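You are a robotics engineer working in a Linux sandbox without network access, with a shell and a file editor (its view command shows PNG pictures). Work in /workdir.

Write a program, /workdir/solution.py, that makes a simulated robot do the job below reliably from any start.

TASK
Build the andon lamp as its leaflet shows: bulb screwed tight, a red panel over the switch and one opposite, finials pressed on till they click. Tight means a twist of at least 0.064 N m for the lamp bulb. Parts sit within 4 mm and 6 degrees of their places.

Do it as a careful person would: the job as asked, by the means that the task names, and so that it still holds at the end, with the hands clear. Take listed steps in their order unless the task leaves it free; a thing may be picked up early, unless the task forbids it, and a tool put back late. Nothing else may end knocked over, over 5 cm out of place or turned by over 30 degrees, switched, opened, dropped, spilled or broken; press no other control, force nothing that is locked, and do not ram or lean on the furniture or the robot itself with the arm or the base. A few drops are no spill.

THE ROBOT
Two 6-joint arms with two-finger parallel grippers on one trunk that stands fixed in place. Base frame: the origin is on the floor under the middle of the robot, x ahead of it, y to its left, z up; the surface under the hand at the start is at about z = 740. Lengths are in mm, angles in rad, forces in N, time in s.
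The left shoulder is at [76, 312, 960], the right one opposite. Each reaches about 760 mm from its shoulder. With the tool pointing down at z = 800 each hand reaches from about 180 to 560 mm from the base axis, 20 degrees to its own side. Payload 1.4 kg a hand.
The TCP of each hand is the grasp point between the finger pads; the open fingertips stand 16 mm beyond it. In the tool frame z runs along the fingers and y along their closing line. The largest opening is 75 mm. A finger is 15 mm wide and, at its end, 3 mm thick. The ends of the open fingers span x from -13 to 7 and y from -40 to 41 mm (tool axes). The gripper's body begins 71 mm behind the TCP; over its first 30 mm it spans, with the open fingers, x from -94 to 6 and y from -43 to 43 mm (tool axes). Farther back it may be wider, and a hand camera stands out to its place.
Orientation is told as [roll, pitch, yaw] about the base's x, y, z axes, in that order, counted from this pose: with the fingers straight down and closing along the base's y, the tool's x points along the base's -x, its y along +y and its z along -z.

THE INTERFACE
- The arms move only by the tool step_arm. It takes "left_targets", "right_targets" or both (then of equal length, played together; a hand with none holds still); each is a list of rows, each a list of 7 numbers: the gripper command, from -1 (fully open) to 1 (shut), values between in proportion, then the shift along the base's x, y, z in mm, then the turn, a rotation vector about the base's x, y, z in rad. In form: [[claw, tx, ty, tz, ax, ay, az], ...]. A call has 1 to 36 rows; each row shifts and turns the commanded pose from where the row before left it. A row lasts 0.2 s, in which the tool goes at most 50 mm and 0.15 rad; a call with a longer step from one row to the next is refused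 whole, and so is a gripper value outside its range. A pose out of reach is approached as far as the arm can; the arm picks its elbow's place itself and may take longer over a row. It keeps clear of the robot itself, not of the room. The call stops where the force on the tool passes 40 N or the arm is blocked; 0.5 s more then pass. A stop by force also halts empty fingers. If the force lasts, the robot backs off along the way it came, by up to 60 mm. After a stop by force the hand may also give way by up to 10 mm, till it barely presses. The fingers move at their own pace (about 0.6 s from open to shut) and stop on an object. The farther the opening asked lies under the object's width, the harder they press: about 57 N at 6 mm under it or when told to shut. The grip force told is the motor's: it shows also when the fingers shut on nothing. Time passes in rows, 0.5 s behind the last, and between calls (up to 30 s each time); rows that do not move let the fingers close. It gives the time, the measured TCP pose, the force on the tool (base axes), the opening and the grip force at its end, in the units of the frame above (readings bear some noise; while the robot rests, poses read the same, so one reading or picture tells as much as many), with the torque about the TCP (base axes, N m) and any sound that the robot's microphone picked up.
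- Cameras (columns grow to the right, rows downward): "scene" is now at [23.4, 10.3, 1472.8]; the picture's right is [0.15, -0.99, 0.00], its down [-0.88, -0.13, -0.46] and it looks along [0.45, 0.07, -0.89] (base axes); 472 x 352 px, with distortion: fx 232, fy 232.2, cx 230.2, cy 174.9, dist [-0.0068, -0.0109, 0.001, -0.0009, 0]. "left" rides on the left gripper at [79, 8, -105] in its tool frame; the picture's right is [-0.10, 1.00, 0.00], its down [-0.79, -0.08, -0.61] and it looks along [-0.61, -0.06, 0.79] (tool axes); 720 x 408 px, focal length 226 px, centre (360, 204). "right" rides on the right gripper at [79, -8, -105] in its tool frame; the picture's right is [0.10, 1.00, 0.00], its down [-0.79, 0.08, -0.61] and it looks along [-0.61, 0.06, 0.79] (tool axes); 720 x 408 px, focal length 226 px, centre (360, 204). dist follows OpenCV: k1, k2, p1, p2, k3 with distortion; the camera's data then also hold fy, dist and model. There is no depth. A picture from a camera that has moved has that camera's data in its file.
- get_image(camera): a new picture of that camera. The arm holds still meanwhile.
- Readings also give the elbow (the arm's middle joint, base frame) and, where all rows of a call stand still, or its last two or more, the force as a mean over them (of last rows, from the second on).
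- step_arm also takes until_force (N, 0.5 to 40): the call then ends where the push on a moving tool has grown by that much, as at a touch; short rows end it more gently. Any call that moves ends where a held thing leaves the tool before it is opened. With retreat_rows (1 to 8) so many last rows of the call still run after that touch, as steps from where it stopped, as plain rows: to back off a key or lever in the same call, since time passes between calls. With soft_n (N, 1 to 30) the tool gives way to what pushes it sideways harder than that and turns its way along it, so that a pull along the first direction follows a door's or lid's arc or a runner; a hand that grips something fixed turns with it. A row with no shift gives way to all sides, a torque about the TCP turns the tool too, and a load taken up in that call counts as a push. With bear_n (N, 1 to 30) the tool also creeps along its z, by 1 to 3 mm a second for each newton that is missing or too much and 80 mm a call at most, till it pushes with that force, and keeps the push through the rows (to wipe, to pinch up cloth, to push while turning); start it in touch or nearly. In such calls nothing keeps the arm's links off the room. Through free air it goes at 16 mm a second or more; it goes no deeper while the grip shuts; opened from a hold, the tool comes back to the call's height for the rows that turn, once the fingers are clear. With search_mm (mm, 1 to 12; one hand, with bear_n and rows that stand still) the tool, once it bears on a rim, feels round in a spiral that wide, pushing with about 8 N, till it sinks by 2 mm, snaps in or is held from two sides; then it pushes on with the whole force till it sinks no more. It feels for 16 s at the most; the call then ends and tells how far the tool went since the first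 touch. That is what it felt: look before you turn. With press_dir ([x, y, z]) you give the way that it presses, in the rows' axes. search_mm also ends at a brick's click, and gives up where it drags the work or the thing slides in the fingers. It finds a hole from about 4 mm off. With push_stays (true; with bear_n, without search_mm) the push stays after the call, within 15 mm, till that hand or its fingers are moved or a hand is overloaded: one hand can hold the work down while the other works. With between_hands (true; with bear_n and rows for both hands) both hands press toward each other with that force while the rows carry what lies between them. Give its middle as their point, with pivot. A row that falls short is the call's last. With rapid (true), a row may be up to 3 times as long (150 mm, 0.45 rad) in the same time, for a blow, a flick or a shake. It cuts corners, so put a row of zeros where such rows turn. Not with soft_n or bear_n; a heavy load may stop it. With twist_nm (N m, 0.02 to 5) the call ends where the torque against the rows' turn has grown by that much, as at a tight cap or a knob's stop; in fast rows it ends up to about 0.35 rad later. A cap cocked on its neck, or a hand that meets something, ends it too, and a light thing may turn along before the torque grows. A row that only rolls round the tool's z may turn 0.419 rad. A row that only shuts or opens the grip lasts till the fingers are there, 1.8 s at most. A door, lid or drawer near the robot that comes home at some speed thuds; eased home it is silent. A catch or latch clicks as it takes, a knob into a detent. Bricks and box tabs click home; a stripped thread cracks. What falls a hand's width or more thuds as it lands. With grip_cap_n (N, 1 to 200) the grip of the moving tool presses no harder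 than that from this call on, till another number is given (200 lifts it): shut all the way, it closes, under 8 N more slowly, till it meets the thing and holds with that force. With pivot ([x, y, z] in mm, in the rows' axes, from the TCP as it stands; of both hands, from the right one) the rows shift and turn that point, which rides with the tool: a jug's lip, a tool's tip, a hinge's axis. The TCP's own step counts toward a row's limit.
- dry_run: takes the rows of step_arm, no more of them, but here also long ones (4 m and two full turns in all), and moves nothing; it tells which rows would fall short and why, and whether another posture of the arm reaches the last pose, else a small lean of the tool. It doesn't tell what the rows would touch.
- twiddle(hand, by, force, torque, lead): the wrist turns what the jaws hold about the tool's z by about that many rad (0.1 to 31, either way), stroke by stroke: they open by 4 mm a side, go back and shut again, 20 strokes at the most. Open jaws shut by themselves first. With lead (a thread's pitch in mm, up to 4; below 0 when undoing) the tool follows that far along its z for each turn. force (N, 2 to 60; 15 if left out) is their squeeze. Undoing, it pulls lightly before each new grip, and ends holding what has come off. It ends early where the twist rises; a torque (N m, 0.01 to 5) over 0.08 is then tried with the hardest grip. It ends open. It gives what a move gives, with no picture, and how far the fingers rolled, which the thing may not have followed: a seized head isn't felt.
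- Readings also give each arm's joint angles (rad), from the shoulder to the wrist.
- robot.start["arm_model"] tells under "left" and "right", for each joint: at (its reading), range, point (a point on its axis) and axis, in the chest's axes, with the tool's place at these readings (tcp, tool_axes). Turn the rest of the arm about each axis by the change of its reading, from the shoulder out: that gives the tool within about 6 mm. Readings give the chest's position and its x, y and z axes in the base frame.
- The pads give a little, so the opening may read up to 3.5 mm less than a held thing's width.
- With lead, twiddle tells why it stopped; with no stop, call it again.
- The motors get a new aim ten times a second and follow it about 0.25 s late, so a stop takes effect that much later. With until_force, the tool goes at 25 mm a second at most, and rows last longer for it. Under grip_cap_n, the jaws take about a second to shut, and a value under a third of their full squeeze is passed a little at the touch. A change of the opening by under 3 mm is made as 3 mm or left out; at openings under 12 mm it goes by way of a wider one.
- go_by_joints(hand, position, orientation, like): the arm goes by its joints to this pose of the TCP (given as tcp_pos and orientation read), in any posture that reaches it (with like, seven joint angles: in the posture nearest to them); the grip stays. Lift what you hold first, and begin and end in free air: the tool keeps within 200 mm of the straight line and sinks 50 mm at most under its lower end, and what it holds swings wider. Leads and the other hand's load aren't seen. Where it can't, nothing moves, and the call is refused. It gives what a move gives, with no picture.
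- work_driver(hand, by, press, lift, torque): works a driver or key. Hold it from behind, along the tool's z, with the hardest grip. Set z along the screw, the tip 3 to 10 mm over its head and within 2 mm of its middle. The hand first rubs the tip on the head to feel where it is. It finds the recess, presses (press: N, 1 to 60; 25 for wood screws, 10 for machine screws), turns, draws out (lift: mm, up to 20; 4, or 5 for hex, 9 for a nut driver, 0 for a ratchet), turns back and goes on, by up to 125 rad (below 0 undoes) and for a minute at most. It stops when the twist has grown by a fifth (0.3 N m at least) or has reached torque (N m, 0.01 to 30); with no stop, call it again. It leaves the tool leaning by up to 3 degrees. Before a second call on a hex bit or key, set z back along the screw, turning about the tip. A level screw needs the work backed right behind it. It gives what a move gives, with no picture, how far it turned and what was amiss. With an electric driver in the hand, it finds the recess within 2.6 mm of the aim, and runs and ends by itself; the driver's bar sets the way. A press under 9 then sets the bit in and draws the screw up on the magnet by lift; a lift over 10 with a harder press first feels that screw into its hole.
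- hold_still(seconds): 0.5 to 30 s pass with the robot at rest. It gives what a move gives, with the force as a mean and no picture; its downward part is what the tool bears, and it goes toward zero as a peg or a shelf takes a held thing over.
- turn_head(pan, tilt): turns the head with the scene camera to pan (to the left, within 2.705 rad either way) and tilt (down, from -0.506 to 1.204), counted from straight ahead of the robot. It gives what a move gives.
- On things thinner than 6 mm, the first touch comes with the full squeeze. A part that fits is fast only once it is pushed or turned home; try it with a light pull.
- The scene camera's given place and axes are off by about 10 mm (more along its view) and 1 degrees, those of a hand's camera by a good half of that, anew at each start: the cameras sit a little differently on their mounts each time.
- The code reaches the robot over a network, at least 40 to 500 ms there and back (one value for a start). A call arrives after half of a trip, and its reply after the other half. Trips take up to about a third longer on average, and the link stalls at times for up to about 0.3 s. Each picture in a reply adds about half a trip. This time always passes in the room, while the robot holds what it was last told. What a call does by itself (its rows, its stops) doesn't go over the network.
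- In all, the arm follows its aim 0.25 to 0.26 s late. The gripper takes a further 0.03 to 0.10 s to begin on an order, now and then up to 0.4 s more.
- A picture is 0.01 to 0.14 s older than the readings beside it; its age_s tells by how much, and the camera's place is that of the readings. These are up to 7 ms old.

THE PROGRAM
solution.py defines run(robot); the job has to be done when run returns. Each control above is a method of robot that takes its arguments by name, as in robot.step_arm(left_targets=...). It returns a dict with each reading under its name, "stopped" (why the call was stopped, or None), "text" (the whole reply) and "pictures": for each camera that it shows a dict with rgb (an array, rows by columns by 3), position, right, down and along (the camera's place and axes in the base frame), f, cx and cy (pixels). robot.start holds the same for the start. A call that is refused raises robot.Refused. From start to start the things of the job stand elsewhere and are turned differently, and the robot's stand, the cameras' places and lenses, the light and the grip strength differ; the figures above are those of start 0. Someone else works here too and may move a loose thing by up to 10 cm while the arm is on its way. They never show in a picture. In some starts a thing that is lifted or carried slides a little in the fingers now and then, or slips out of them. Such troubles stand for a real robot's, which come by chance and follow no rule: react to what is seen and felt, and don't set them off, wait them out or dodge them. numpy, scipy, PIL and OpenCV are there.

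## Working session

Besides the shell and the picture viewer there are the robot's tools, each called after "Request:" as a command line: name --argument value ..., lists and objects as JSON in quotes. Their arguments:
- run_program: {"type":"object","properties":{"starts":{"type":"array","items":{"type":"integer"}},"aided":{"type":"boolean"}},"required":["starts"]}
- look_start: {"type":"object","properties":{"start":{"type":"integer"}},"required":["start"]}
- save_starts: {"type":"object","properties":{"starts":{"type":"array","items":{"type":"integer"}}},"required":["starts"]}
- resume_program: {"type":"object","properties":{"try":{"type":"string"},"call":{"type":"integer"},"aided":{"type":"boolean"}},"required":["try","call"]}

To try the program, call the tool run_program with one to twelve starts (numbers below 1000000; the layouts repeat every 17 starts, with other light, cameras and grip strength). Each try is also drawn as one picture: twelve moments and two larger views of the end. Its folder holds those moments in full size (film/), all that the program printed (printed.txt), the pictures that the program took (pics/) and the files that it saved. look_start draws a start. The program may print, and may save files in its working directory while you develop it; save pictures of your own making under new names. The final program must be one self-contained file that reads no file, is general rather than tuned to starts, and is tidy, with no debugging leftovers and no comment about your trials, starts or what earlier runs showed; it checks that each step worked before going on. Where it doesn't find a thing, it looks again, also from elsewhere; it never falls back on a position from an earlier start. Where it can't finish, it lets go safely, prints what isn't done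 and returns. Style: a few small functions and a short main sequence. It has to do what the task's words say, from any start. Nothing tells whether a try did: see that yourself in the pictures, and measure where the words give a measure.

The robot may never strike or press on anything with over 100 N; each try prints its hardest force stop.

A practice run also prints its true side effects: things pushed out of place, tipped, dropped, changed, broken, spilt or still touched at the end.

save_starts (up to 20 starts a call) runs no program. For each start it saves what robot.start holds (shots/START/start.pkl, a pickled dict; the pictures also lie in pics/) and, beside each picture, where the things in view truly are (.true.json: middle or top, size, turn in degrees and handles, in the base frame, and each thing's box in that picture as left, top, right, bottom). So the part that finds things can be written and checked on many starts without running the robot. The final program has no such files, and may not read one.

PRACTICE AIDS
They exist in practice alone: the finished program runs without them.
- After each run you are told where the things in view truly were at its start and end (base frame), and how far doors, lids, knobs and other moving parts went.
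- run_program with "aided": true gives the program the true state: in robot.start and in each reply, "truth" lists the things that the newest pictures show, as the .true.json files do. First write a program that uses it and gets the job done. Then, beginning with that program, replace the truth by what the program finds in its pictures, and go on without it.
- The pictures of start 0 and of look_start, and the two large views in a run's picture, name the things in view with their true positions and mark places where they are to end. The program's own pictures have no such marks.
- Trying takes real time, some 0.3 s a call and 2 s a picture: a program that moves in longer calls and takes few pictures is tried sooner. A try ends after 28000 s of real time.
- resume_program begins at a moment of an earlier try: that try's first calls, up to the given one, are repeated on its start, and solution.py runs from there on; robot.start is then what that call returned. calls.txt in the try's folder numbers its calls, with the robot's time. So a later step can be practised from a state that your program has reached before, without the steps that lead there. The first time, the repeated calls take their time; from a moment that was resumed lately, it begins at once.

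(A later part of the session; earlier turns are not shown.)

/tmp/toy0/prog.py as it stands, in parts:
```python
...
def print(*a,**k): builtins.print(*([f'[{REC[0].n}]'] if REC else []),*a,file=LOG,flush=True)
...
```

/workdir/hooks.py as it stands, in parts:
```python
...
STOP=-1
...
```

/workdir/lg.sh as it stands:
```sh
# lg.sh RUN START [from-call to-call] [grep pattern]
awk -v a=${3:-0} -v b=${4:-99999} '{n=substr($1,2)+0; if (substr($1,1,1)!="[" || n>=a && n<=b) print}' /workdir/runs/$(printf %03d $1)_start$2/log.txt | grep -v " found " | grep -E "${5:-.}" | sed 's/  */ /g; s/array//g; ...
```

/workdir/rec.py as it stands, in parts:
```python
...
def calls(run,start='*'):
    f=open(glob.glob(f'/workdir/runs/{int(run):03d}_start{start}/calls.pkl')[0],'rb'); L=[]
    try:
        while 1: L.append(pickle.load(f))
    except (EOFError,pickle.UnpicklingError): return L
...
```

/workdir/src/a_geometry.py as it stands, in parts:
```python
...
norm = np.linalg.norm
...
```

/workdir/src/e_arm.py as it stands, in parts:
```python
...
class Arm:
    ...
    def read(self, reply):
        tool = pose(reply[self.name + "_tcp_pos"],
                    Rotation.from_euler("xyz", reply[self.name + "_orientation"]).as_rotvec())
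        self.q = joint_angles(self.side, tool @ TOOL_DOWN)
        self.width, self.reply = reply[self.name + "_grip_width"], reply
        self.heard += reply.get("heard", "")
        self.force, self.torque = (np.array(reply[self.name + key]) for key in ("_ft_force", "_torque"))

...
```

```bash
cd /workdir; grep -E "press|setback|back|short|at grasp|==" runs/030_start104/log.txt | cut -c1-200; cat v/plan13.txt
```

```text
[582]   at grasp [-0.1  0.6  0.5  0.4  2.4 -0.6] [ 0.9 -2.3 -0.5] (array([ 234.9, -184.3,   -0.2]), 150.0, 0)
[593]   back [  1.8  -3.5   9.7 -17.1 -18.8   7.8]
[595]   setback: the left arm was stopped: it fell short
[599]   short [-5.2  2.7  3.4  6.5 14.5  0.1] [-3.5  1.4 -2. ]
[600]   short [-1.2  1.4  3.1 -0.4 -2.4  0.2] [-5.7  1.5 -1.8]
[601]   at grasp [-0.6  0.2  0.4 -0.8  2.4  0.5] [-2.8  1.7 -1.1] (array([  14.7, -193.5, -184.1]), 150.0, 0)
[601]   pressing left False 3.2 20.0 38
[602]   press 4 [-1.3  1.8 -3.5 13.7 15.3  1.1] [-6.1  2.8  0.1] 9.5 
[603]   press 7 [ -4.5   6.2 -16.1  38.9  42.7   8.7] [-1.3  1.2  2.9] 9.5 
[604]   press 10 [ -3.9   7.2 -19.1  33.6  25.   11.7] [-4.4  1.6  8.2] 9.2 
[608]   back [ -0.9  -9.3  -1.5 -26.1 -25.4  -7.8]
[608]   setback: the finial does not snap on
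[612]   at grasp [ 1.1 -0.5 -0.7 -0.5 -4.4 -1.8] [ 0.5  0.7 -0.1] (array([  14.3, -193.4, -184.1]), 150.0, 0)
[613]   pressing left True 3.0 15.0 38
[614]   press 4 [-0.7 -0.1 -1.4 -2.   2.1  1.2] [-2.9  1.8  4.1] 14.5 
[615]   press 6 [-0.6 -0.7 -1.6 -0.2  1.3  1.7] [ 0.6 -0.6  8.2] 14.5 
[616]   press 9 [-1.2  0.6 -2.4  1.4  2.7  2. ] [-5.8  3.4  5.9] 14.5 
[617]   press 11 [-1.3 -0.1 -3.7 -3.2  3.9  2.7] [-3.3  1.2  9.4] 14.5 heard: snap
[621]   back [  0.4   1.2   3.7  -6.8 -15.8   5.2]
[621] == finial [ 55. -55.] call 621 t=2151 cpu=39
[626]   short [  2.2  -0.4   3.5 -10.5  -7.6   7.5] [-1.   1.6 -0.6]
[627]   at grasp [ 0.1  0.3  2.5 -4.9 -3.5  2.7] [-2.   2.4  1.2] (array([182.4, 145.9,   0.1]), 150.0, 0)
[638]   back [ 2.2 -3.2 -2.9 -2.1 -2.5 -0.8]
[646]   short [-1.2 -1.1  0.9  1.7  2.3  5.1] [-2.7 -0.6 -0.4]
[647]   at grasp [-0.5  0.   2.8  5.9 -4.3  1.2] [-4.5 -3.7 -2.3] (array([ 0.6, -1.2,  1.2]), -154.0, 0)
[647]   pressing right False 15.8 25.0 27
[648]   press 4 [ -3.2  -2.5  -7.3 -23.2  30.   -2.9] [-0.3 -0.4  2.8] 9.5 
[649]   press 6 [ -7.8  -4.7 -20.5 -33.8  50.3  -4.3] [-1.8 -1.2  4.4] 9.2 
[653]   back [  6.    4.3   6.   27.3 -38.4  -0.4]
[653]   setback: the finial does not snap on
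[657]   short [ 2.  -0.1  1.   5.1 -4.5 -1.9] [2.3 1.7 0.5]
[658]   at grasp [-2.5 -1.5 -0.5 -2.8  4.5  3.1] [-2.4 -1.3 -0.1] (array([ 1.1, -1.2,  1. ]), -159.0, 1)
[658]   pressing right False 15.7 25.0 28
[659]   press 4 [ -4.7  -5.  -15.9 -32.4  48.7  -0.9] [-1.4 -0.4  0.3] 9.2 
[660]   press 6 [ -6.1  -3.6 -17.7 -18.4  23.5   3.6] [-5.8 -4.8  3.8] 9.2 
[661]   press 9 [ -5.5  -4.6 -18.3 -19.9  22.5   0.8] [ 1.5  0.9 11.5] 9.2 
[662]   press 11 [ -5.9  -4.1 -19.1 -21.6  28.5   1.5] [ 0.4  0.3 13.3] 9.2 
[666]   back [  6.9   2.5  -0.5  23.8 -28.9  -1.7]
[666]   setback: the finial does not snap on
[670]   short [  1.7   2.4   7.6  12.2 -13.3   1.5] [-6.2 -3.7 -2.3]
[671]   short [ 0.1 -0.8  3.4  2.9 -6.   0. ] [-2.9 -2.9 -2.4]
[672]   at grasp [ 0.6 -0.9  0.3 -2.3 -1.3  3. ] [-3.6 -3.  -1.7] (array([ 0.5, -1.4,  1. ]), -178.0, 0)
[673]   pressing right True 14.5 25.0 28
[674]   press 4 [-0.7  0.2 -1.2  3.9  1.3 -1.3] [-2.4 -1.   2.8] 15.0 
[675]   press 6 [-0.2  0.8 -1.5  4.3  3.3  0.5] [3.1 1.9 8.5] 15.0 
[676]   press 8 [-1.   0.7 -2.   6.  -0.7  0.7] [ 4.3  3.1 11.8] 15.0 
[677]   press 11 [-1.   1.6 -2.3 -0.4 10.   0.2] [ 1.2  0.9 11.8] 15.0 
[678]   press 13 [-2.2  1.  -3.9  0.6  6.7 -1.5] [-4.8 -3.1 10.3] 15.0 
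[679]   press 15 [-1.7  0.3 -4.5 -1.3  6.  -1.4] [ 3.4  2.7 15.7] 15.0 heard: snap
[683]   back [  1.8   1.7 -12.1  -4.7  -3.1  -0.5]
[683] == finial [-55.  55.] call 683 t=2315 cpu=65
[687]   short [-1.6 -0.2 -1.5 -3.3  2.7  2.2] [ 1.9 -0.1 -0.2]
[688]   at grasp [ 0.9  1.2 -2.2  4.9 -3.5  1.8] [2.9 0.9 0.4] (array([0.1, 0.5, 0.3]), 150.0, 0)
[698]   back [ 0.7  4.9 -7.8  4.3  2.3 -4. ]
[703]   short [-0.2  0.1  2.  -5.3 -4.8  2.6] [ 1.7 -1.5  1.3]
[704]   at grasp [ -0.3   0.4   1.9  -6.6 -11.8  -2.8] [-1.7  1.2 -0.8] (array([ 0.1, -0.6,  1.6]), 127.0, 0)
[704]   pressing left False 0.9 11.0 40
[705]   press 4 [-0.1 -0.  -0.6  1.3  7.   4.3] [ 1.1 -1.1  4.2] 9.0 
[706]   press 7 [-0.4  0.2 -1.6  0.9 11.1 -0.2] [-4.4  1.2  4.9] 9.2 
[707]   press 10 [-0.6 -0.7 -2.4  0.4 10.4 -0.2] [-1.8  1.5  8.5] 9.5 
[708]   press 13 [-1.7 -1.5 -3.  -0.1 12.4  1.4] [-1.2 -0.4 13.2] 9.5 
[709]   press 16 [-1.7 -1.7 -4.  -1.  15.8  0.9] [-2.   2.2 14.7] 10.0 
[710]   press 19 [-2.2 -2.1 -4.4  0.3 20.1  0.6] [ 0.4 -0.5 19.4] 10.0 
[711]   press 22 [-3.4 -1.4 -6.3  2.3 25.   4.3] [ 0.   0.5 22.7] 10.0 
[712]   press 25 [-3.5 -0.7 -7.2  2.2 25.   4.3] [-0.8  0.2 24.5] 10.0 
[713]   press 28 [ -4.5  -0.7 -11.1   2.8  27.1   2.2] [-0.2  0.4 25.7] 10.0 
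[714]   press 31 [ -4.3  -0.8 -12.    0.8  26.3   4. ] [-2.2  1.4 29.6] 10.0 
[715]   press 34 [ -4.   -0.5 -12.5   0.8  26.3   4. ] [-2.1  1.  34. ] 10.0 
[716]   press 37 [ -4.5  -1.  -13.    1.5  28.4   3.8] [-1.6  2.6 36.4] 10.0 
[720]   back [ -0.3  -0.4   5.4 -10.5 -26.4   0.2]
[720]   setback: the finial does not snap on
[724]   short [-1.9 -0.6  2.1  3.8 -4.6 -2.6] [ 0.4 -0.4  0.2]
[725]   at grasp [ 0.1 -1.4  1.8 -2.6 -7.  -6.1] [ 0.9 -0.1  1.8] (array([ 1.2, -0.9,  0.9]), 127.0, 0)
[725]   pressing left False 0.9 10.0 40
[726]   press 4 [-0.4  1.2 -0.6  1.   7.   0.3] [-0.3  1.9  3.2] 9.0 
[727]   press 7 [-0.4  1.7 -1.4  1.   4.2  0.7] [-1.3  1.   5.9] 9.0 
[728]   press 10 [-0.8  1.  -2.2 -1.6  1.3 -1.3] [-0.3  0.7  9.9] 9.0 
[729]   press 13 [-0.7  1.5 -3.1  3.9  1.6 -1.6] [-0.9  1.8 11.6] 9.5 
[730]   press 16 [-0.3  1.4 -4.   3.2  2.2  0.2] [ 1.2 -0.7 17.4] 9.5 
[731]   press 19 [-0.5  1.7 -4.7  3.2  2.2  0.2] [-0.4  0.4 18.9] 9.5 
[732]   press 22 [-1.   2.  -5.4  4.7  0.9  0.5] [-0.1  0.5 21.3] 9.5 
[733]   press 25 [-1.   2.  -6.1  5.9  3.8 -0.6] [-2.5  0.6 23.4] 9.5 
[734]   press 28 [-2.3  2.8 -9.5 13.3 14.6  3. ] [-0.6  0.1 26.8] 9.8 
[735]   press 31 [ -2.    3.  -11.9  13.8  15.3   1.1] [-2.   1.2 29.1] 9.8 
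[736]   press 34 [ -1.8   3.1 -12.8  11.8  13.1   1. ] [-2.5  2.2 32. ] 9.8 
[737]   press 37 [ -4.    3.3 -16.1  13.8  20.8   4.4] [-3.4  1.9 35.8] 11.8 heard: snap
[741]   back [  0.   -1.    2.6  -6.2 -10.9  -1.5]
[741]   setback: the left arm was stopped: stopped in row 7 (left hand): the held thing left the tool; the commanded pose is now the measured one
[741] == finial [-55. -55.] call 741 t=2463 cpu=88
[746]   at grasp [ 1.1  0.1  0.5  1.5  0.7 -2.2] [-0.8 -0.1  0.3] (array([ 23.2, 460.7, 184.2]), 126.0, 0)
[756]   back [ 1.5  4.5 -0.4 10.7 -4.5 -0.7]
[762]   short [  1.6   0.6   7.  -10.2  -7.5   3.3] [0.1 0.3 0. ]
[763]   short [  0.9  -1.3   2.6 -10.  -10.2  -1.2] [ 1.  -1.6  4.1]
[764]   at grasp [ 0.7 -1.   2.4 -3.   0.8  1.5] [-1.5  0.2  0.9] (array([ -3.4, 110.3,   0.3]), 126.0, 0)
[764]   pressing left False 1.1 15.0 40
[765]   press 4 [-0.9  0.1 -1.2  3.6  1.   2.6] [0.2 0.2 4.2] 9.5 
[766]   press 7 [-1.8 -0.9 -2.   0.9  0.7  0. ] [ 1.4 -1.4  8.6] 9.5 
[767]   press 10 [-2.1 -0.6 -2.9  2.7  4.3 -0.2] [ 0.5 -0.2 11.9] 9.8 
[768]   press 13 [-2.8  0.4 -3.8  3.2  7.8  1.4] [-2.2 -0.1 12.9] 10.0 
[769]   press 16 [-3.2  0.2 -5.   1.7  9.  -1.1] [ 0.2 -0.6 17.1] 10.0 
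[770]   press 19 [-4.5  0.5 -8.  10.3 16.1 -2.5] [-0.7 -0.1 19. ] 11.2 
[771]   press 22 [ -4.9   2.2 -10.2  16.1  20.1  -1.8] [-1.   1.3 22.7] 11.2 
[772]   press 25 [ -5.9   3.2 -12.1  14.4  24.1  -2.8] [-1.5  0.  27.4] 11.5 
[773]   press 28 [ -7.2   3.9 -16.7  22.2  31.7  -3.4] [-1.3  0.6 29.2] 11.5 
[774]   press 31 [ -7.8   3.8 -17.8  17.7  27.8  -3.7] [-0.9  1.5 32. ] 11.5 
[778]   back [  0.2   0.3 -10.4   9.6   7.   -1.2]
[778]   setback: the left arm was stopped: stopped in row 4 (left hand): the force on the tool passed its limit at 40 N (the readings are from after the stop); the commanded pose is now the measured o
[780] == end t=2564 cpu=98 19
0 [440.  50.] 79s  | bul>0r6(45,45)
1 [490.   0.] 66s  base-98:1 bat>0l12(37,35) base-38:1 |
2 [490.  50.] 150s  fin>0r3(0,0) base-98:1 bat>0l11(40,40) base-38:1 | pos>0r7(60,30) bul>0r5(23,15)
3 [490.  50.] 83s  fin>0l3(0,0) base-38:1 | bat:r8(15,15)
4 [440. 150.] 134s  fin>0l4(30,30) | red:l8(45,45) lip>0l6(20,69)
5 [440. -50.] 237s  fin>1r13(10,10 sk) | pos>0r7(60,30) pos>0r7(60,30) bul>0r11(35,35 sk)
6 [440.  50.] 74s  base-60:1 fin>1r12(30,12 sk) base-0:1 | bul>0r8(45,45) lip>0l6(0,67)
7 [490. -50.] 74s  base-38:1 | hol>0r9(30,30 sk)
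8 [490. 150.] 120s  fin>0l3(0,0) base-38:1 | bul>0r10(1,1 sk) red:r9(75,75) lip>0l6(5,67)
9 [490. 100.] 113s  base-38:1 fin>0l4(25,25) | bul>0r10(30,30 sk) pla>0l5(0,47)
10 [490. 150.] 47s  base-38:1 | red:r9(75,75)
11 [440.  50.] 60s  | bat:l7(5,5) bul>0r6(30,30)
12 [490.   0.] 118s  bat>0r9(0,0) fin>0r4(0,0) base-98:1 fin>0l9(35,35) base-38:1 | lip>0l6(0,67)
13 [440.  50.] 268s  | bat>0r7(0,0) pos>0r7(60,30) pos>0r7(60,30) bul>0r12(1,4 sk)
14 [440.   0.] 121s  | bat>0r12(35,35) bul>0r9(15,15 sk)
15 [440. 100.] 64s  | bat:l7(5,5)
16 [490. 150.] 67s  base-38:1 pos>0l7(60,30) fin>0l8(40,40) | red:r9(75,75)
```

```bash
cd /workdir && python - <<'EOF'
import rec,numpy as np
np.set_printoptions(precision=2,suppress=True,linewidth=200)
C=rec.calls(30,104)
for i,(n,k,r) in enumerate(C):
    if i+579 in (594,595,596,737,738,741,775,776): print(i+579,n,len(k.get('left_targets',[])),' | '.join(l for l in r['text'].split('\n') if not l.startswith(('right','chest','head pan','truth','left_elb','left_tor')))[:700])
C=rec.calls(29,104)
for i in (610,611,612,775,776,777,778): print(i,' | '.join(l for l in C[i][2]['text'].split('\n') if not l.startswith(('right','chest','head pan','truth','left_elb','left_tor')))[:500])
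EOF
W=200 ./lg.sh 29 104 579 602 'move|at grasp'; grep move runs/030_start104/log.txt | cut -c1-150;  W=200 ./lg.sh 29 100 476 490 'press'; W=200 ./lg.sh 29 104 765 780
```

```text
594 get_image 0 taken
595 step_arm 32 time: 2092.2 | left_tcp_pos: [503.5, 124.9, 1013.9] | left_orientation: [-0.016, -0.405, -1.051] | left_ft_force: [-3.7, 1.6, -1.7] | left_grip_width: 9.2 | left_gripper_force: 0.0 | left_joint angles: [0.339, 0.812, 0.0, 0.536, 1.491, 1.299, -0.674] | left hand out of reach, approached as far as the arm can: row 22 (row 22: joint 4 at its end (1 is at the shoulder); short by 5.0 mm and 0.07 rad) | left joints allow a turn about the tool's z of: [1.396, 0.0]
596 step_arm 12 time: 2097.3 | left_tcp_pos: [495.5, 124.8, 997.6] | left_orientation: [0.022, -0.324, -1.251] | left_ft_force: [-0.2, 0.2, -0.7] | left_grip_width: 9.2 | left_gripper_force: 0.0 | left_joint angles: [0.368, 0.803, 0.0, 0.611, 1.499, 1.337, -0.852] | left joints allow a turn about the tool's z of: [1.222, 0.0]
737 step_arm 5 time: 2456.3 | left_tcp_pos: [390.1, 101.7, 954.8] | left_orientation: [0.024, -0.19, -0.745] | left_ft_force: [-3.4, 1.9, 35.8] | left_grip_width: 11.8 | left_gripper_force: 15.3 | left_joint angles: [0.557, 0.428, 0.0, 1.388, 1.136, 1.559, -0.187] | left joints allow a turn about the tool's z of: [1.92, -2.269] | heard: snap
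738 step_arm 7 time: 2458.3 | left_tcp_pos: [393.1, 101.9, 970.5] | left_orientation: [0.026, -0.211, -0.745] | left_ft_force: [-0.7, 0.5, -0.8] | left_grip_width: 9.5 | left_gripper_force: 0.6 | left_joint angles: [0.552, 0.417, 0.0, 1.34, 1.171, 1.555, -0.19] | left joints allow a turn about the tool's z of: [1.92, -2.269] | stopped in row 7 (left hand): the held thing left the tool; the commanded pose is now the measured one
741 step_arm 8 time: 2462.8 | left_tcp_pos: [388.0, 106.6, 1017.7] | left_orientation: [0.031, -0.223, -0.749] | left_ft_force: [-3.5, 2.5, -2.6] | left_grip_width: 9.5 | left_gripper_force: 0.1 | left_joint angles: [0.55, 0.405, 0.0, 1.169, 1.342, 1.559, -0.194] | left joints allow a turn about the tool's z of: [1.92, -2.269]
775 step_arm 5 time: 2554.5 | left_tcp_pos: [384.9, -4.2, 953.8] | left_orientation: [0.009, -0.246, -0.717] | left_ft_force: [0.6, -0.7, 4.2] | left_grip_width: 8.5 | left_gripper_force: 0.0 | left_joint angles: [0.756, 0.642, 0.0, 1.065, 1.189, 1.588, 0.037] | left joints allow a turn about the tool's z of: [2.094, -2.094] | heard: snap | stops so far: 1, the hardest at 40 N | stopped in row 4 (left hand): the force on the tool passed its limit at 40 N (the readings are from after the stop); the commanded pose is now the measured one
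776 step_arm 2 time: 2555.7 | left_tcp_pos: [384.9, -4.0, 953.8] | left_orientation: [0.009, -0.246, -0.717] | left_ft_force: [0.4, -0.1, 5.2] | left_mean force: [0.41, 0.06, 4.14] | left_grip_width: 8.5 | left_gripper_force: 0.3 | left_joint angles: [0.756, 0.642, 0.0, 1.065, 1.189, 1.59, 0.037] | left joints allow a turn about the tool's z of: [2.094, -2.094] | stops so far: 1, the hardest at 40 N
610 time: 2114.4 | left_tcp_pos: [502.2, 102.5, 953.4] | left_orientation: [0.007, -0.302, -0.471] | left_ft_force: [-1.6, 0.7, 26.5] | left_grip_width: 14.5 | left_gripper_force: 56.4 | left_joint angles: [0.422, 0.791, 0.0, 0.819, 1.23, 1.564, -0.047] | left joints allow a turn about the tool's z of: [2.094, -2.094]
611 time: 2116.3 | left_tcp_pos: [501.5, 102.5, 948.4] | left_orientation: [0.008, -0.289, -0.471] | left_ft_force: [-1.7, 0.2, 26.8] | left_grip_width: 14.5 | left_gripper_force: 55.9 | left_joint angles: [0.422, 0.798, 0.0, 0.827, 1.227, 1.566, -0.045] | left joints allow a turn about the tool's z of: [2.094, -2.094]
612 time: 2118.2 | left_tcp_pos: [505.7, 101.3, 960.3] | left_orientation: [0.01, -0.337, -0.468] | left_ft_force: [1.8, 0.4, 3.3] | left_grip_width: 14.5 | left_gripper_force: 55.9 | left_joint angles: [0.422, 0.766, 0.0, 0.84, 1.199, 1.566, -0.044] | left joints allow a turn about the tool's z of: [2.094, -2.094] | stops so far: 1 | stopped in row 5 (left hand): the arm was blocked; the commanded pose is now the measured one
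775 time: 2454.6 | left_tcp_pos: [501.2, 108.5, 945.9] | left_orientation: [0.016, -0.435, -1.257] | left_ft_force: [-2.3, 0.0, 25.5] | left_grip_width: 14.5 | left_gripper_force: 56.2 | left_joint angles: [0.365, 0.684, 0.0, 1.042, 1.119, 1.246, -0.841] | left joints allow a turn about the tool's z of: [1.222, -2.967] | stops so far: 8
776 time: 2456.4 | left_tcp_pos: [501.1, 108.1, 944.5] | left_orientation: [0.021, -0.44, -1.258] | left_ft_force: [0.3, 0.1, 29.3] | left_grip_width: 14.5 | left_gripper_force: 56.2 | left_joint angles: [0.365, 0.674, 0.0, 1.065, 1.1, 1.246, -0.84] | left joints allow a turn about the tool's z of: [1.222, -2.967] | stops so far: 8
777 time: 2458.1 | left_tcp_pos: [501.4, 108.7, 943.9] | left_orientation: [0.023, -0.442, -1.259] | left_ft_force: [0.4, -0.2, 32.0] | left_grip_width: 14.5 | left_gripper_force: 56.1 | left_joint angles: [0.363, 0.67, 0.0, 1.073, 1.091, 1.246, -0.84] | left joints allow a turn about the tool's z of: [1.222, -2.967] | stops so far: 8
778 time: 2460.8 | left_tcp_pos: [560.8, 78.6, 1040.6] | left_orientation: [0.33, -0.679, -1.414] | left_ft_force: [2.9, -0.1, -1.6] | left_grip_width: 14.5 | left_gripper_force: 56.1 | left_joint angles: [0.363, 0.668, 0.0, 0.812, 0.997, 1.21, -0.806] | left joints allow a turn about the tool's z of: [1.222, -2.967] | stops so far: 8
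[579] move finial left 2.3 [-204.5 47.7 9.2] to [14.9 58.8 192.6] None [25 25] 16.0
[583] at grasp [-0 1.1 0.3 -1.5 2.6 2.2] [-1.4 0.8 -1.7] (([234.9, -184.3, -0.3]), 150.0, 0)
[600] at grasp [-1.2 1.5 0.4 0.6 1 -5] [-1 0.9 -1.1] (([14.3, -194 , -184.1]), 150.0, 0)
[579]   move finial left 2.3 [-204.5   47.7    9.2] to [ 14.9  58.8 192.6] None [25. 25.] 16.0
[621]   move finial left 3.2 [-152.6 -282.2    9. ] to [ 17.6 -51.7 192.6] None [35. 35.] 16.0
[683]   move finial right 2.8 [  29.9 -136.     9.2] to [-95.7  54.5 192.6] None [30. 30.] 16.0
[741]   move finial right 2.3 [-116.9 -406.6    9. ] to [-91.7 -55.5 192.6] None [20. 20.] 16.0
[476] pressing left 1.6 15.0 [40]
[477] press 4 [-1.4 -0.3 -0.5 0.3 0.9 -1] [4.2 -1.2 3.3] 14.8 
[478] press 7 [-0.9 0.9 -1.6 0.2 1 0] [-3.1 0.9 4.6] 14.8 
[479] press 10 [-0.9 0 -2 2.3 4.5 2.3] [-1.1 -0.8 7.9] 14.8 
[480] press 13 [-0.7 1.6 -2.9 -0.6 5.3 -0.5] [-3.4 0 9.3] 14.8 
[481] press 16 [-0.9 1.1 -3.6 -2.2 6.8 -1] [-3 0.2 14.1] 14.8 
[482] press 19 [-0.8 0.7 -4 -0 7.2 0.6] [0 0.5 17.8] 14.8 
[483] press 22 [-1 0.3 -4.6 -0.4 2.1 0.8] [-0.9 0.5 20.4] 14.8 
[484] press 25 [-2.1 0.4 -6.6 -0.2 6.2 -0.5] [-1.9 0.9 23.6] 14.8 
[485] press 28 [-2.9 0.1 -9.5 1.4 11.9 -0.4] [-1.1 -0.2 25.2] 14.8 
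[486] press 31 [-3.5 0.6 -13.3 0.4 15.2 3.1] [1 0 28.4] 14.8 heard: snap
[765] shut 14.5 15.6 56.1 [0.5 -1.1 1.8 -4.4 -2.1 -1.2] [-3 1.1 0.5]
[765] pressing left 4.6 25.0 [32]
[766] press 4 [0.4 0.3 -0.9 1.1 3.2 1.7] [2.7 -1 5.7] 14.5 stops so far: 8
[767] press 7 [0 1.5 -1.5 1.4 2.3 4.1] [1 0.1 5.7] 14.5 stops so far: 8
[768] press 9 [-0.5 1 -2.7 3.7 4.9 3.2] [-3.5 1 4.9] 14.5 stops so far: 8
[769] press 12 [-0.5 1.5 -3.3 1.5 1.4 1.6] [2.3 -0.8 12.9] 14.5 stops so far: 8
[770] press 14 [-0.3 1.6 -3.6 4.1 6.9 4.4] [0.3 0.4 13.5] 14.5 stops so far: 8
[771] press 17 [-1.4 1.1 -4.2 3.1 6.6 1.4] [-0.4 -0.5 17.2] 14.5 stops so far: 8
[772] press 19 [-2.4 0.6 -5.9 3.1 6.6 -0.6] [2.8 -0.3 20.7] 14.5 stops so far: 8
[773] press 22 [-2.8 1.2 -5.9 2.8 7.4 1] [-3.3 0.5 20] 14.5 stops so far: 8
[774] press 24 [-3.3 1.4 -8.1 6.5 15.2 1.1] [-0.3 0.2 23.2] 14.5 stops so far: 8
[775] press 27 [-4 1.7 -12.7 5.5 21.5 3.3] [-2.3 0 25.5] 14.5 stops so far: 8
[776] press 29 [-4.1 1.3 -14.1 2.3 15.8 4.3] [0.3 0.1 29.3] 14.5 stops so far: 8
[777] press 32 [-3.8 1.9 -14.7 0.9 13.4 4.2] [0.4 -0.2 32] 14.5 stops so far: 8
[779] setback: the left arm was stopped: it fell short
```

```bash
cd /workdir && cat > t88.py <<'EOF'
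import rec,sys,numpy as np
np.set_printoptions(precision=1,suppress=True,linewidth=200)
run,s,a,b=map(int,sys.argv[1:5]); off=int(sys.argv[5]) if len(sys.argv)>5 else 0
C=rec.calls(run,s)
for i in range(a,b):
    n,k,r=C[i-off]; T=r.get('truth') or []
    if n!='step_arm': continue
    side='left' if 'left_targets' in k else 'right'; tcp=np.array(r[side+'_tcp_pos'])
    def near(nm): 
        c=[t for t in T if t['name']==nm]; return min(c,key=lambda t:np.linalg.norm((np.array(t['centre'])-tcp)[:2])) if c else None
    f,p=near('brass finial'),near('lamp post')
    print(i,tcp,r[side+'_ft_force'],r[side+'_grip_width'],f and (f['centre'],f['yaw'],f['tilt']),p and (p['centre'],p['tilt']),[t['centre'][2] for t in T if 'rail' in t['name']],r.get('heard',''))
EOF
python t88.py 30 104 694 740 579 | cut -c1-200; python -c "
import rec
print(rec.calls(30,104)[130][2]['truth'][-1])"
```

```text
694 [396.1 100.1 978.3] [0.0, -0.7, -1.3] 14.8 ([396.0, 105.0, 969.0], 127.0, 0) ([395.0, 104.0, 855.0], 0) [917.0, 917.0, 923.0, 923.0] 
695 [395.5 101.7 953.9] [-1.3, -0.3, 0.6] 14.8 ([396.0, 106.0, 945.0], 127.0, 0) ([395.0, 105.0, 855.0], 1) [918.0, 917.0, 923.0, 923.0] 
696 [395.7 101.8 954.2] [-1.1, -1.7, -0.2] 14.8 ([396.0, 106.0, 945.0], 127.0, 0) ([396.0, 105.0, 855.0], 0) [918.0, 917.0, 923.0, 923.0] 
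697 [395.5 102.  954.4] [0.5, 1.5, 0.4] 28.8 ([396.0, 106.0, 945.0], 127.0, 0) ([396.0, 105.0, 855.0], 0) [918.0, 917.0, 923.0, 923.0] 
698 [390.9  84.6 984. ] [0.4, 0.5, -1.6] 28.8 ([396.0, 106.0, 945.0], 127.0, 0) ([396.0, 105.0, 855.0], 0) [918.0, 917.0, 923.0, 923.0] 
700 [ 254.3 -485.8 1056.9] [1.8, 0.0, 1.6] 28.8 ([396.0, 106.0, 945.0], 127.0, 0) ([398.0, -6.0, 855.0], 0) [918.0, 917.0, 923.0, 923.0] 
701 [ 390.3  105.7 1010.3] [1.4, -1.2, 0.7] 9.0 ([396.0, 106.0, 945.0], 127.0, 0) ([396.0, 105.0, 855.0], 0) [918.0, 917.0, 923.0, 923.0] 
703 [394.3 101.9 970.7] [1.7, -1.5, 1.3] 9.0 ([396.0, 105.0, 945.0], 128.0, 0) ([396.0, 105.0, 855.0], 0) [918.0, 917.0, 923.0, 923.0] 
704 [394.2 102.2 970.7] [-1.7, 1.2, -0.8] 9.0 ([396.0, 105.0, 945.0], 127.0, 0) ([396.0, 105.0, 855.0], 0) [917.0, 917.0, 923.0, 923.0] 
705 [394.1 102.2 970. ] [1.1, -1.1, 4.2] 9.0 ([396.0, 105.0, 945.0], 127.0, 0) ([396.0, 105.0, 855.0], 0) [917.0, 917.0, 923.0, 923.0] 
706 [393.7 102.4 969. ] [-4.4, 1.2, 4.9] 9.2 ([396.0, 105.0, 945.0], 127.0, 1) ([395.0, 105.0, 855.0], 0) [917.0, 917.0, 923.0, 923.0] 
707 [393.5 101.5 968.2] [-1.8, 1.5, 8.5] 9.5 ([395.0, 105.0, 945.0], 127.0, 2) ([395.0, 105.0, 855.0], 0) [917.0, 917.0, 923.0, 923.0] 
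708 [392.4 100.7 967.6] [-1.2, -0.4, 13.2] 9.5 ([395.0, 104.0, 945.0], 128.0, 5) ([396.0, 105.0, 855.0], 0) [917.0, 917.0, 923.0, 923.0] 
709 [392.4 100.5 966.6] [-2.0, 2.2, 14.7] 10.0 ([395.0, 104.0, 945.0], 128.0, 7) ([396.0, 105.0, 855.0], 0) [917.0, 917.0, 923.0, 923.0] 
710 [391.9 100.  966.1] [0.4, -0.5, 19.4] 10.0 ([395.0, 104.0, 945.0], 128.0, 8) ([396.0, 105.0, 855.0], 0) [917.0, 917.0, 923.0, 923.0] 
711 [390.6 100.8 964.2] [0.0, 0.5, 22.7] 10.0 ([395.0, 104.0, 944.0], 128.0, 8) ([396.0, 105.0, 855.0], 0) [917.0, 917.0, 923.0, 923.0] 
712 [390.5 101.5 963.2] [-0.8, 0.2, 24.5] 10.0 ([395.0, 104.0, 944.0], 127.0, 9) ([395.0, 104.0, 855.0], 0) [917.0, 917.0, 923.0, 923.0] 
713 [389.5 101.4 959.3] [-0.2, 0.4, 25.7] 10.0 ([395.0, 104.0, 944.0], 127.0, 9) ([395.0, 104.0, 855.0], 0) [918.0, 917.0, 923.0, 923.0] 
714 [389.7 101.3 958.4] [-2.2, 1.4, 29.6] 10.0 ([395.0, 104.0, 944.0], 127.0, 9) ([396.0, 104.0, 855.0], 0) [918.0, 917.0, 923.0, 923.0] 
715 [390.  101.6 957.9] [-2.1, 1.0, 34.0] 10.0 ([395.0, 104.0, 944.0], 127.0, 9) ([396.0, 104.0, 855.0], 0) [918.0, 917.0, 923.0, 923.0] 
716 [389.5 101.1 957.4] [-1.6, 2.6, 36.4] 10.0 ([395.0, 104.0, 944.0], 127.0, 9) ([396.0, 104.0, 855.0], 0) [918.0, 917.0, 923.0, 923.0] 
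717 [ 431.9   78.1 1044.7] [-1.6, 1.3, -3.0] 9.0 ([396.0, 104.0, 945.0], 128.0, 0) ([396.0, 104.0, 855.0], 0) [918.0, 917.0, 923.0, 923.0] 
718 [ 432.    78.2 1044.9] [0.2, -1.0, -0.8] 9.0 ([396.0, 104.0, 945.0], 128.0, 0) ([396.0, 104.0, 855.0], 0) [918.0, 917.0, 923.0, 923.0] 
719 [ 432.    78.2 1045. ] [1.1, 0.3, -0.7] 9.0 ([396.0, 104.0, 945.0], 128.0, 0) ([396.0, 104.0, 855.0], 0) [918.0, 917.0, 923.0, 923.0] 
720 [ 416.9   89.9 1091.3] [-0.3, 0.2, -1.5] 9.0 ([396.0, 104.0, 945.0], 128.0, 0) ([396.0, 104.0, 855.0], 0) [918.0, 917.0, 923.0, 923.0] 
721 [ 386.8  107.3 1016.2] [-4.4, 2.1, -3.0] 9.0 ([396.0, 104.0, 945.0], 128.0, 0) ([396.0, 104.0, 855.0], 0) [918.0, 917.0, 923.0, 923.0] 
723 [ 391.   107.1 1008.9] [2.7, -0.9, 1.7] 9.0 ([396.0, 104.0, 945.0], 128.0, 0) ([396.0, 104.0, 855.0], 0) [918.0, 917.0, 923.0, 923.0] 
724 [392.3  99.3 971.5] [0.4, -0.4, 0.2] 9.0 ([396.0, 103.0, 945.0], 128.0, 0) ([396.0, 104.0, 855.0], 0) [918.0, 917.0, 923.0, 923.0] 
725 [394.3  98.4 971.2] [0.9, -0.1, 1.8] 9.0 ([397.0, 103.0, 945.0], 127.0, 0) ([396.0, 104.0, 855.0], 0) [918.0, 917.0, 923.0, 923.0] 
726 [393.9  99.6 970.5] [-0.3, 1.9, 3.2] 9.0 ([396.0, 104.0, 945.0], 127.0, 0) ([396.0, 104.0, 855.0], 0) [917.0, 917.0, 923.0, 923.0] 
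727 [393.9 100.1 969.7] [-1.3, 1.0, 5.9] 9.0 ([396.0, 104.0, 945.0], 127.0, 1) ([396.0, 104.0, 855.0], 0) [917.0, 917.0, 923.0, 923.0] 
728 [393.5  99.4 969. ] [-0.3, 0.7, 9.9] 9.0 ([396.0, 104.0, 945.0], 127.0, 1) ([396.0, 104.0, 855.0], 0) [917.0, 917.0, 923.0, 923.0] 
729 [393.6  99.9 968.1] [-0.9, 1.8, 11.6] 9.5 ([396.0, 104.0, 945.0], 126.0, 5) ([396.0, 104.0, 855.0], 0) [917.0, 917.0, 923.0, 923.0] 
730 [394.   99.8 967.2] [1.2, -0.7, 17.4] 9.5 ([396.0, 105.0, 945.0], 126.0, 7) ([396.0, 104.0, 855.0], 0) [917.0, 917.0, 923.0, 923.0] 
731 [393.8 100.1 966.5] [-0.4, 0.4, 18.9] 9.5 ([396.0, 105.0, 944.0], 126.0, 8) ([396.0, 104.0, 855.0], 0) [917.0, 917.0, 923.0, 923.0] 
732 [393.3 100.4 965.8] [-0.1, 0.5, 21.3] 9.5 ([396.0, 105.0, 944.0], 126.0, 8) ([396.0, 104.0, 855.0], 0) [917.0, 917.0, 923.0, 923.0] 
733 [393.2 100.4 965. ] [-2.5, 0.6, 23.4] 9.5 ([396.0, 105.0, 944.0], 126.0, 8) ([396.0, 104.0, 855.0], 0) [917.0, 917.0, 923.0, 923.0] 
734 [391.9 101.2 961.5] [-0.6, 0.1, 26.8] 9.8 ([396.0, 105.0, 944.0], 126.0, 8) ([396.0, 104.0, 855.0], 0) [917.0, 917.0, 923.0, 923.0] 
735 [392.1 101.4 959.1] [-2.0, 1.2, 29.1] 9.8 ([396.0, 105.0, 944.0], 126.0, 8) ([396.0, 104.0, 855.0], 0) [917.0, 917.0, 923.0, 924.0] 
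736 [392.3 101.5 958.2] [-2.5, 2.2, 32.0] 9.8 ([397.0, 105.0, 944.0], 126.0, 8) ([396.0, 104.0, 855.0], 0) [917.0, 917.0, 923.0, 924.0] 
737 [390.1 101.7 954.8] [-3.4, 1.9, 35.8] 11.8 ([396.0, 103.0, 943.0], 126.0, 0) ([396.0, 104.0, 855.0], 0) [917.0, 917.0, 923.0, 923.0] snap
738 [393.1 101.9 970.5] [-0.7, 0.5, -0.8] 9.5 ([396.0, 104.0, 944.0], 126.0, 0) ([396.0, 104.0, 855.0], 0) [918.0, 917.0, 923.0, 923.0] 
739 [393.1 101.9 970.6] [-0.4, 0.1, 0.5] 9.5 ([396.0, 104.0, 944.0], 126.0, 0) ([396.0, 104.0, 855.0], 0) [918.0, 917.0, 923.0, 923.0] 
{'name': 'brass finial', 'centre': [395.0, 104.0, 945.0], 'size': [16.0, 16.0, 19.0], 'yaw': 128.0, 'tilt': 7, 'foot_top_z': [934.0, 955.0]}
```

```bash
cd /workdir && cat > t89.py <<'EOF'
import rec,sys,glob,numpy as np
from scipy.spatial.transform import Rotation
np.set_printoptions(precision=1,suppress=True,linewidth=200)
for f in sorted(glob.glob('runs/0[23][0-9]_start*/log.txt')):
    L=open(f).read().split('\n'); 
    if not any('pressing' in l for l in L): continue
    run,s=int(f[5:8]),int(f.split('start')[1].split('/')[0]); C=rec.calls(run,s); off=int(L[0][1:L[0].index(']')]) if 'resumed' in L[0] else 0
    for j,l in enumerate(L):
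        if 'pressing' not in l: continue
        n=int(l[1:l.index(']')]); side=l.split()[2]; o=''; seen=False
        for k in range(n,n+13):
            r=C[k-off][2]
            if side+'_tcp_pos' not in r: break
            tcp=np.array(r[side+'_tcp_pos']); c=[t for t in r.get('truth') or [] if t['name']=='brass finial' and np.linalg.norm(np.array(t['centre'])-tcp)<45]
            if not c: break
            seen=True; o+=' %.0f:%d'%(r[side+'_ft_force'][2],c[0]['tilt'])+('z%d'%(c[0]['centre'][2]-940) if k==n else '')
            if r.get('heard'): o+=' SNAP'; break
            if r['stopped']: o+=' STOP'; break
        if seen: print(run,s,n,' '.join(l.split()[2:]),'w',C[n-off][2][side+'_grip_width'],o)
EOF
python t89.py
```

```text
23 70 655 left 1.2 15.0 [44] w 14.7  0:0z5 1:0 6:0 9:0 11:0 14:0 19:0 SNAP
23 70 686 left 1.6 15.0 [40] w 15.0  0:0z5 4:0 7:0 8:0 13:0 14:0 18:0 21:0 SNAP
23 71 521 left 2.9 15.0 [38] w 14.8  0:0z5 5:0 7:0 7:0 12:0 12:1 14:1 18:1 22:0 SNAP
23 72 664 left 1.2 15.0 [44] w 14.6  1:0z5 4:0 6:0 8:0 13:0 16:0 19:0 22:0 24:0 24:0 SNAP
23 75 551 right 9.8 35.0 [24] w 14.7  -0:0z5 5:0 7:0 9:0 9:0 9:0 12:0 16:0 14:0 18:1 17:1 20:1 22:1
23 75 574 left 9.8 26.0 [26] w 14.7  -1:0z5 2:0 11:0 5:0 9:0 14:0 16:1 14:1 19:1 18:1 21:1 24:1 26:0 SNAP
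23 75 610 right 4.8 20.0 [34] w 14.7  -0:0z5 3:0 6:0 6:0 12:0 14:0 14:0 20:0 21:0 26:1 25:0 SNAP
23 78 531 left 1.6 15.0 [42] w 14.6  -1:0z5 6:0 6:0 9:0 13:0 13:0 17:0 19:0 22:1 25:1 SNAP
25 80 723 left 6.1 20.0 [32] w 14.6  0:0z8 4:1 4:0 6:1 10:1 14:0 SNAP
25 82 509 left 8.0 25.0 [28] w 14.4  -0:0z5 2:0 2:0 8:0 9:0 11:0 13:0 17:0 18:0 18:0 SNAP
25 83 477 left 1.6 15.0 [40] w 14.8  -0:0z5 3:0 6:0 10:0 12:0 14:0 16:0 SNAP
25 85 550 left 1.2 10.0 [44] w 14.8  -0:0z5 2:0 6:0 11:0 13:1 14:1 18:1 21:1 24:0 24:1 30:0 SNAP
25 85 588 left 1.4 15.0 [42] w 14.8  0:0z5 5:0 7:0 10:0 13:0 14:0 SNAP
25 90 751 right 1.1 10.0 [44] w 14.6  -0:0z5 4:0 6:1 9:1 12:1 14:0 SNAP
25 91 663 left 1.1 15.0 [44] w 14.6  -1:0z5 4:0 6:0 8:0 12:0 15:0 18:1 20:1 25:1 25:0 SNAP
25 93 582 left 1.6 16.0 [38] w 14.8  2:0z5 5:0 3:0 9:0 14:0 14:0 SNAP
25 93 612 left 5.8 20.0 [32] w 14.5  -0:0z5 0:1 9:0 4:0 9:0 12:0 16:0 SNAP
25 96 522 left 2.6 15.0 [38] w 14.4  1:0z5 3:0 8:0 10:0 10:0 15:0 16:0 SNAP
29 100 476 left 1.6 15.0 [40] w 14.8  0:0z5 3:0 5:0 8:0 9:0 14:0 18:0 20:1 24:1 25:1 28:0 SNAP
29 101 575 left 1.6 15.0 [40] w 14.6  0:0z5 4:1 7:1 6:1 14:1 13:0 17:1 19:1 24:0 SNAP
29 102 557 left 1.1 15.0 [44] w 14.6  -0:0z5 4:0 6:0 10:0 12:0 14:0 17:0 21:0 22:0 SNAP
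29 105 519 left 3.3 15.0 [38] w 14.6  -0:0z6 2:1 6:0 6:0 11:0 SNAP
29 106 684 left 1.1 15.0 [40] w 14.8  -1:0z5 3:0 6:0 10:0 13:0 16:0 18:0 SNAP
29 108 729 right 1.2 15.0 [44] w 14.6  -2:0z5 2:0 4:0 9:0 10:1 14:0 SNAP
29 97 693 right 6.2 20.0 [32] w 14.5  2:0z5 4:0 3:0 5:0 10:0 12:0 SNAP
29 98 702 right 1.3 15.0 [42] w 14.6  -1:0z5 4:1 4:1 7:1 12:1 14:1 16:0 21:0 23:0 SNAP
29 99 647 left 1.5 15.0 [44] w 14.6  -0:0z5 3:0 7:0 9:0 12:0 15:0 18:0 21:0 24:0 SNAP
30 104 647 right False 15.8 25.0 27 w 9.2  -2:0z5 3:1 4:8 -0:2 -1:2 0:2
30 104 658 right False 15.7 25.0 28 w 9.2  -0:1z5 0:1 4:1 12:1 13:1 -1:8 -1:8 -2:8
30 104 673 right True 14.5 25.0 28 w 15.0  0:0z5 3:0 8:0 12:1 12:0 10:0 16:0 SNAP
30 104 704 left False 0.9 11.0 40 w 9.0  -1:0z5 4:0 5:1 8:2 13:5 15:7 19:8 23:8 24:9 26:9 30:9 34:9 36:9
30 104 725 left False 0.9 10.0 40 w 9.0  2:0z5 3:0 6:1 10:1 12:5 17:7 19:8 21:8 23:8 27:8 29:8 32:8 36:0 SNAP
```

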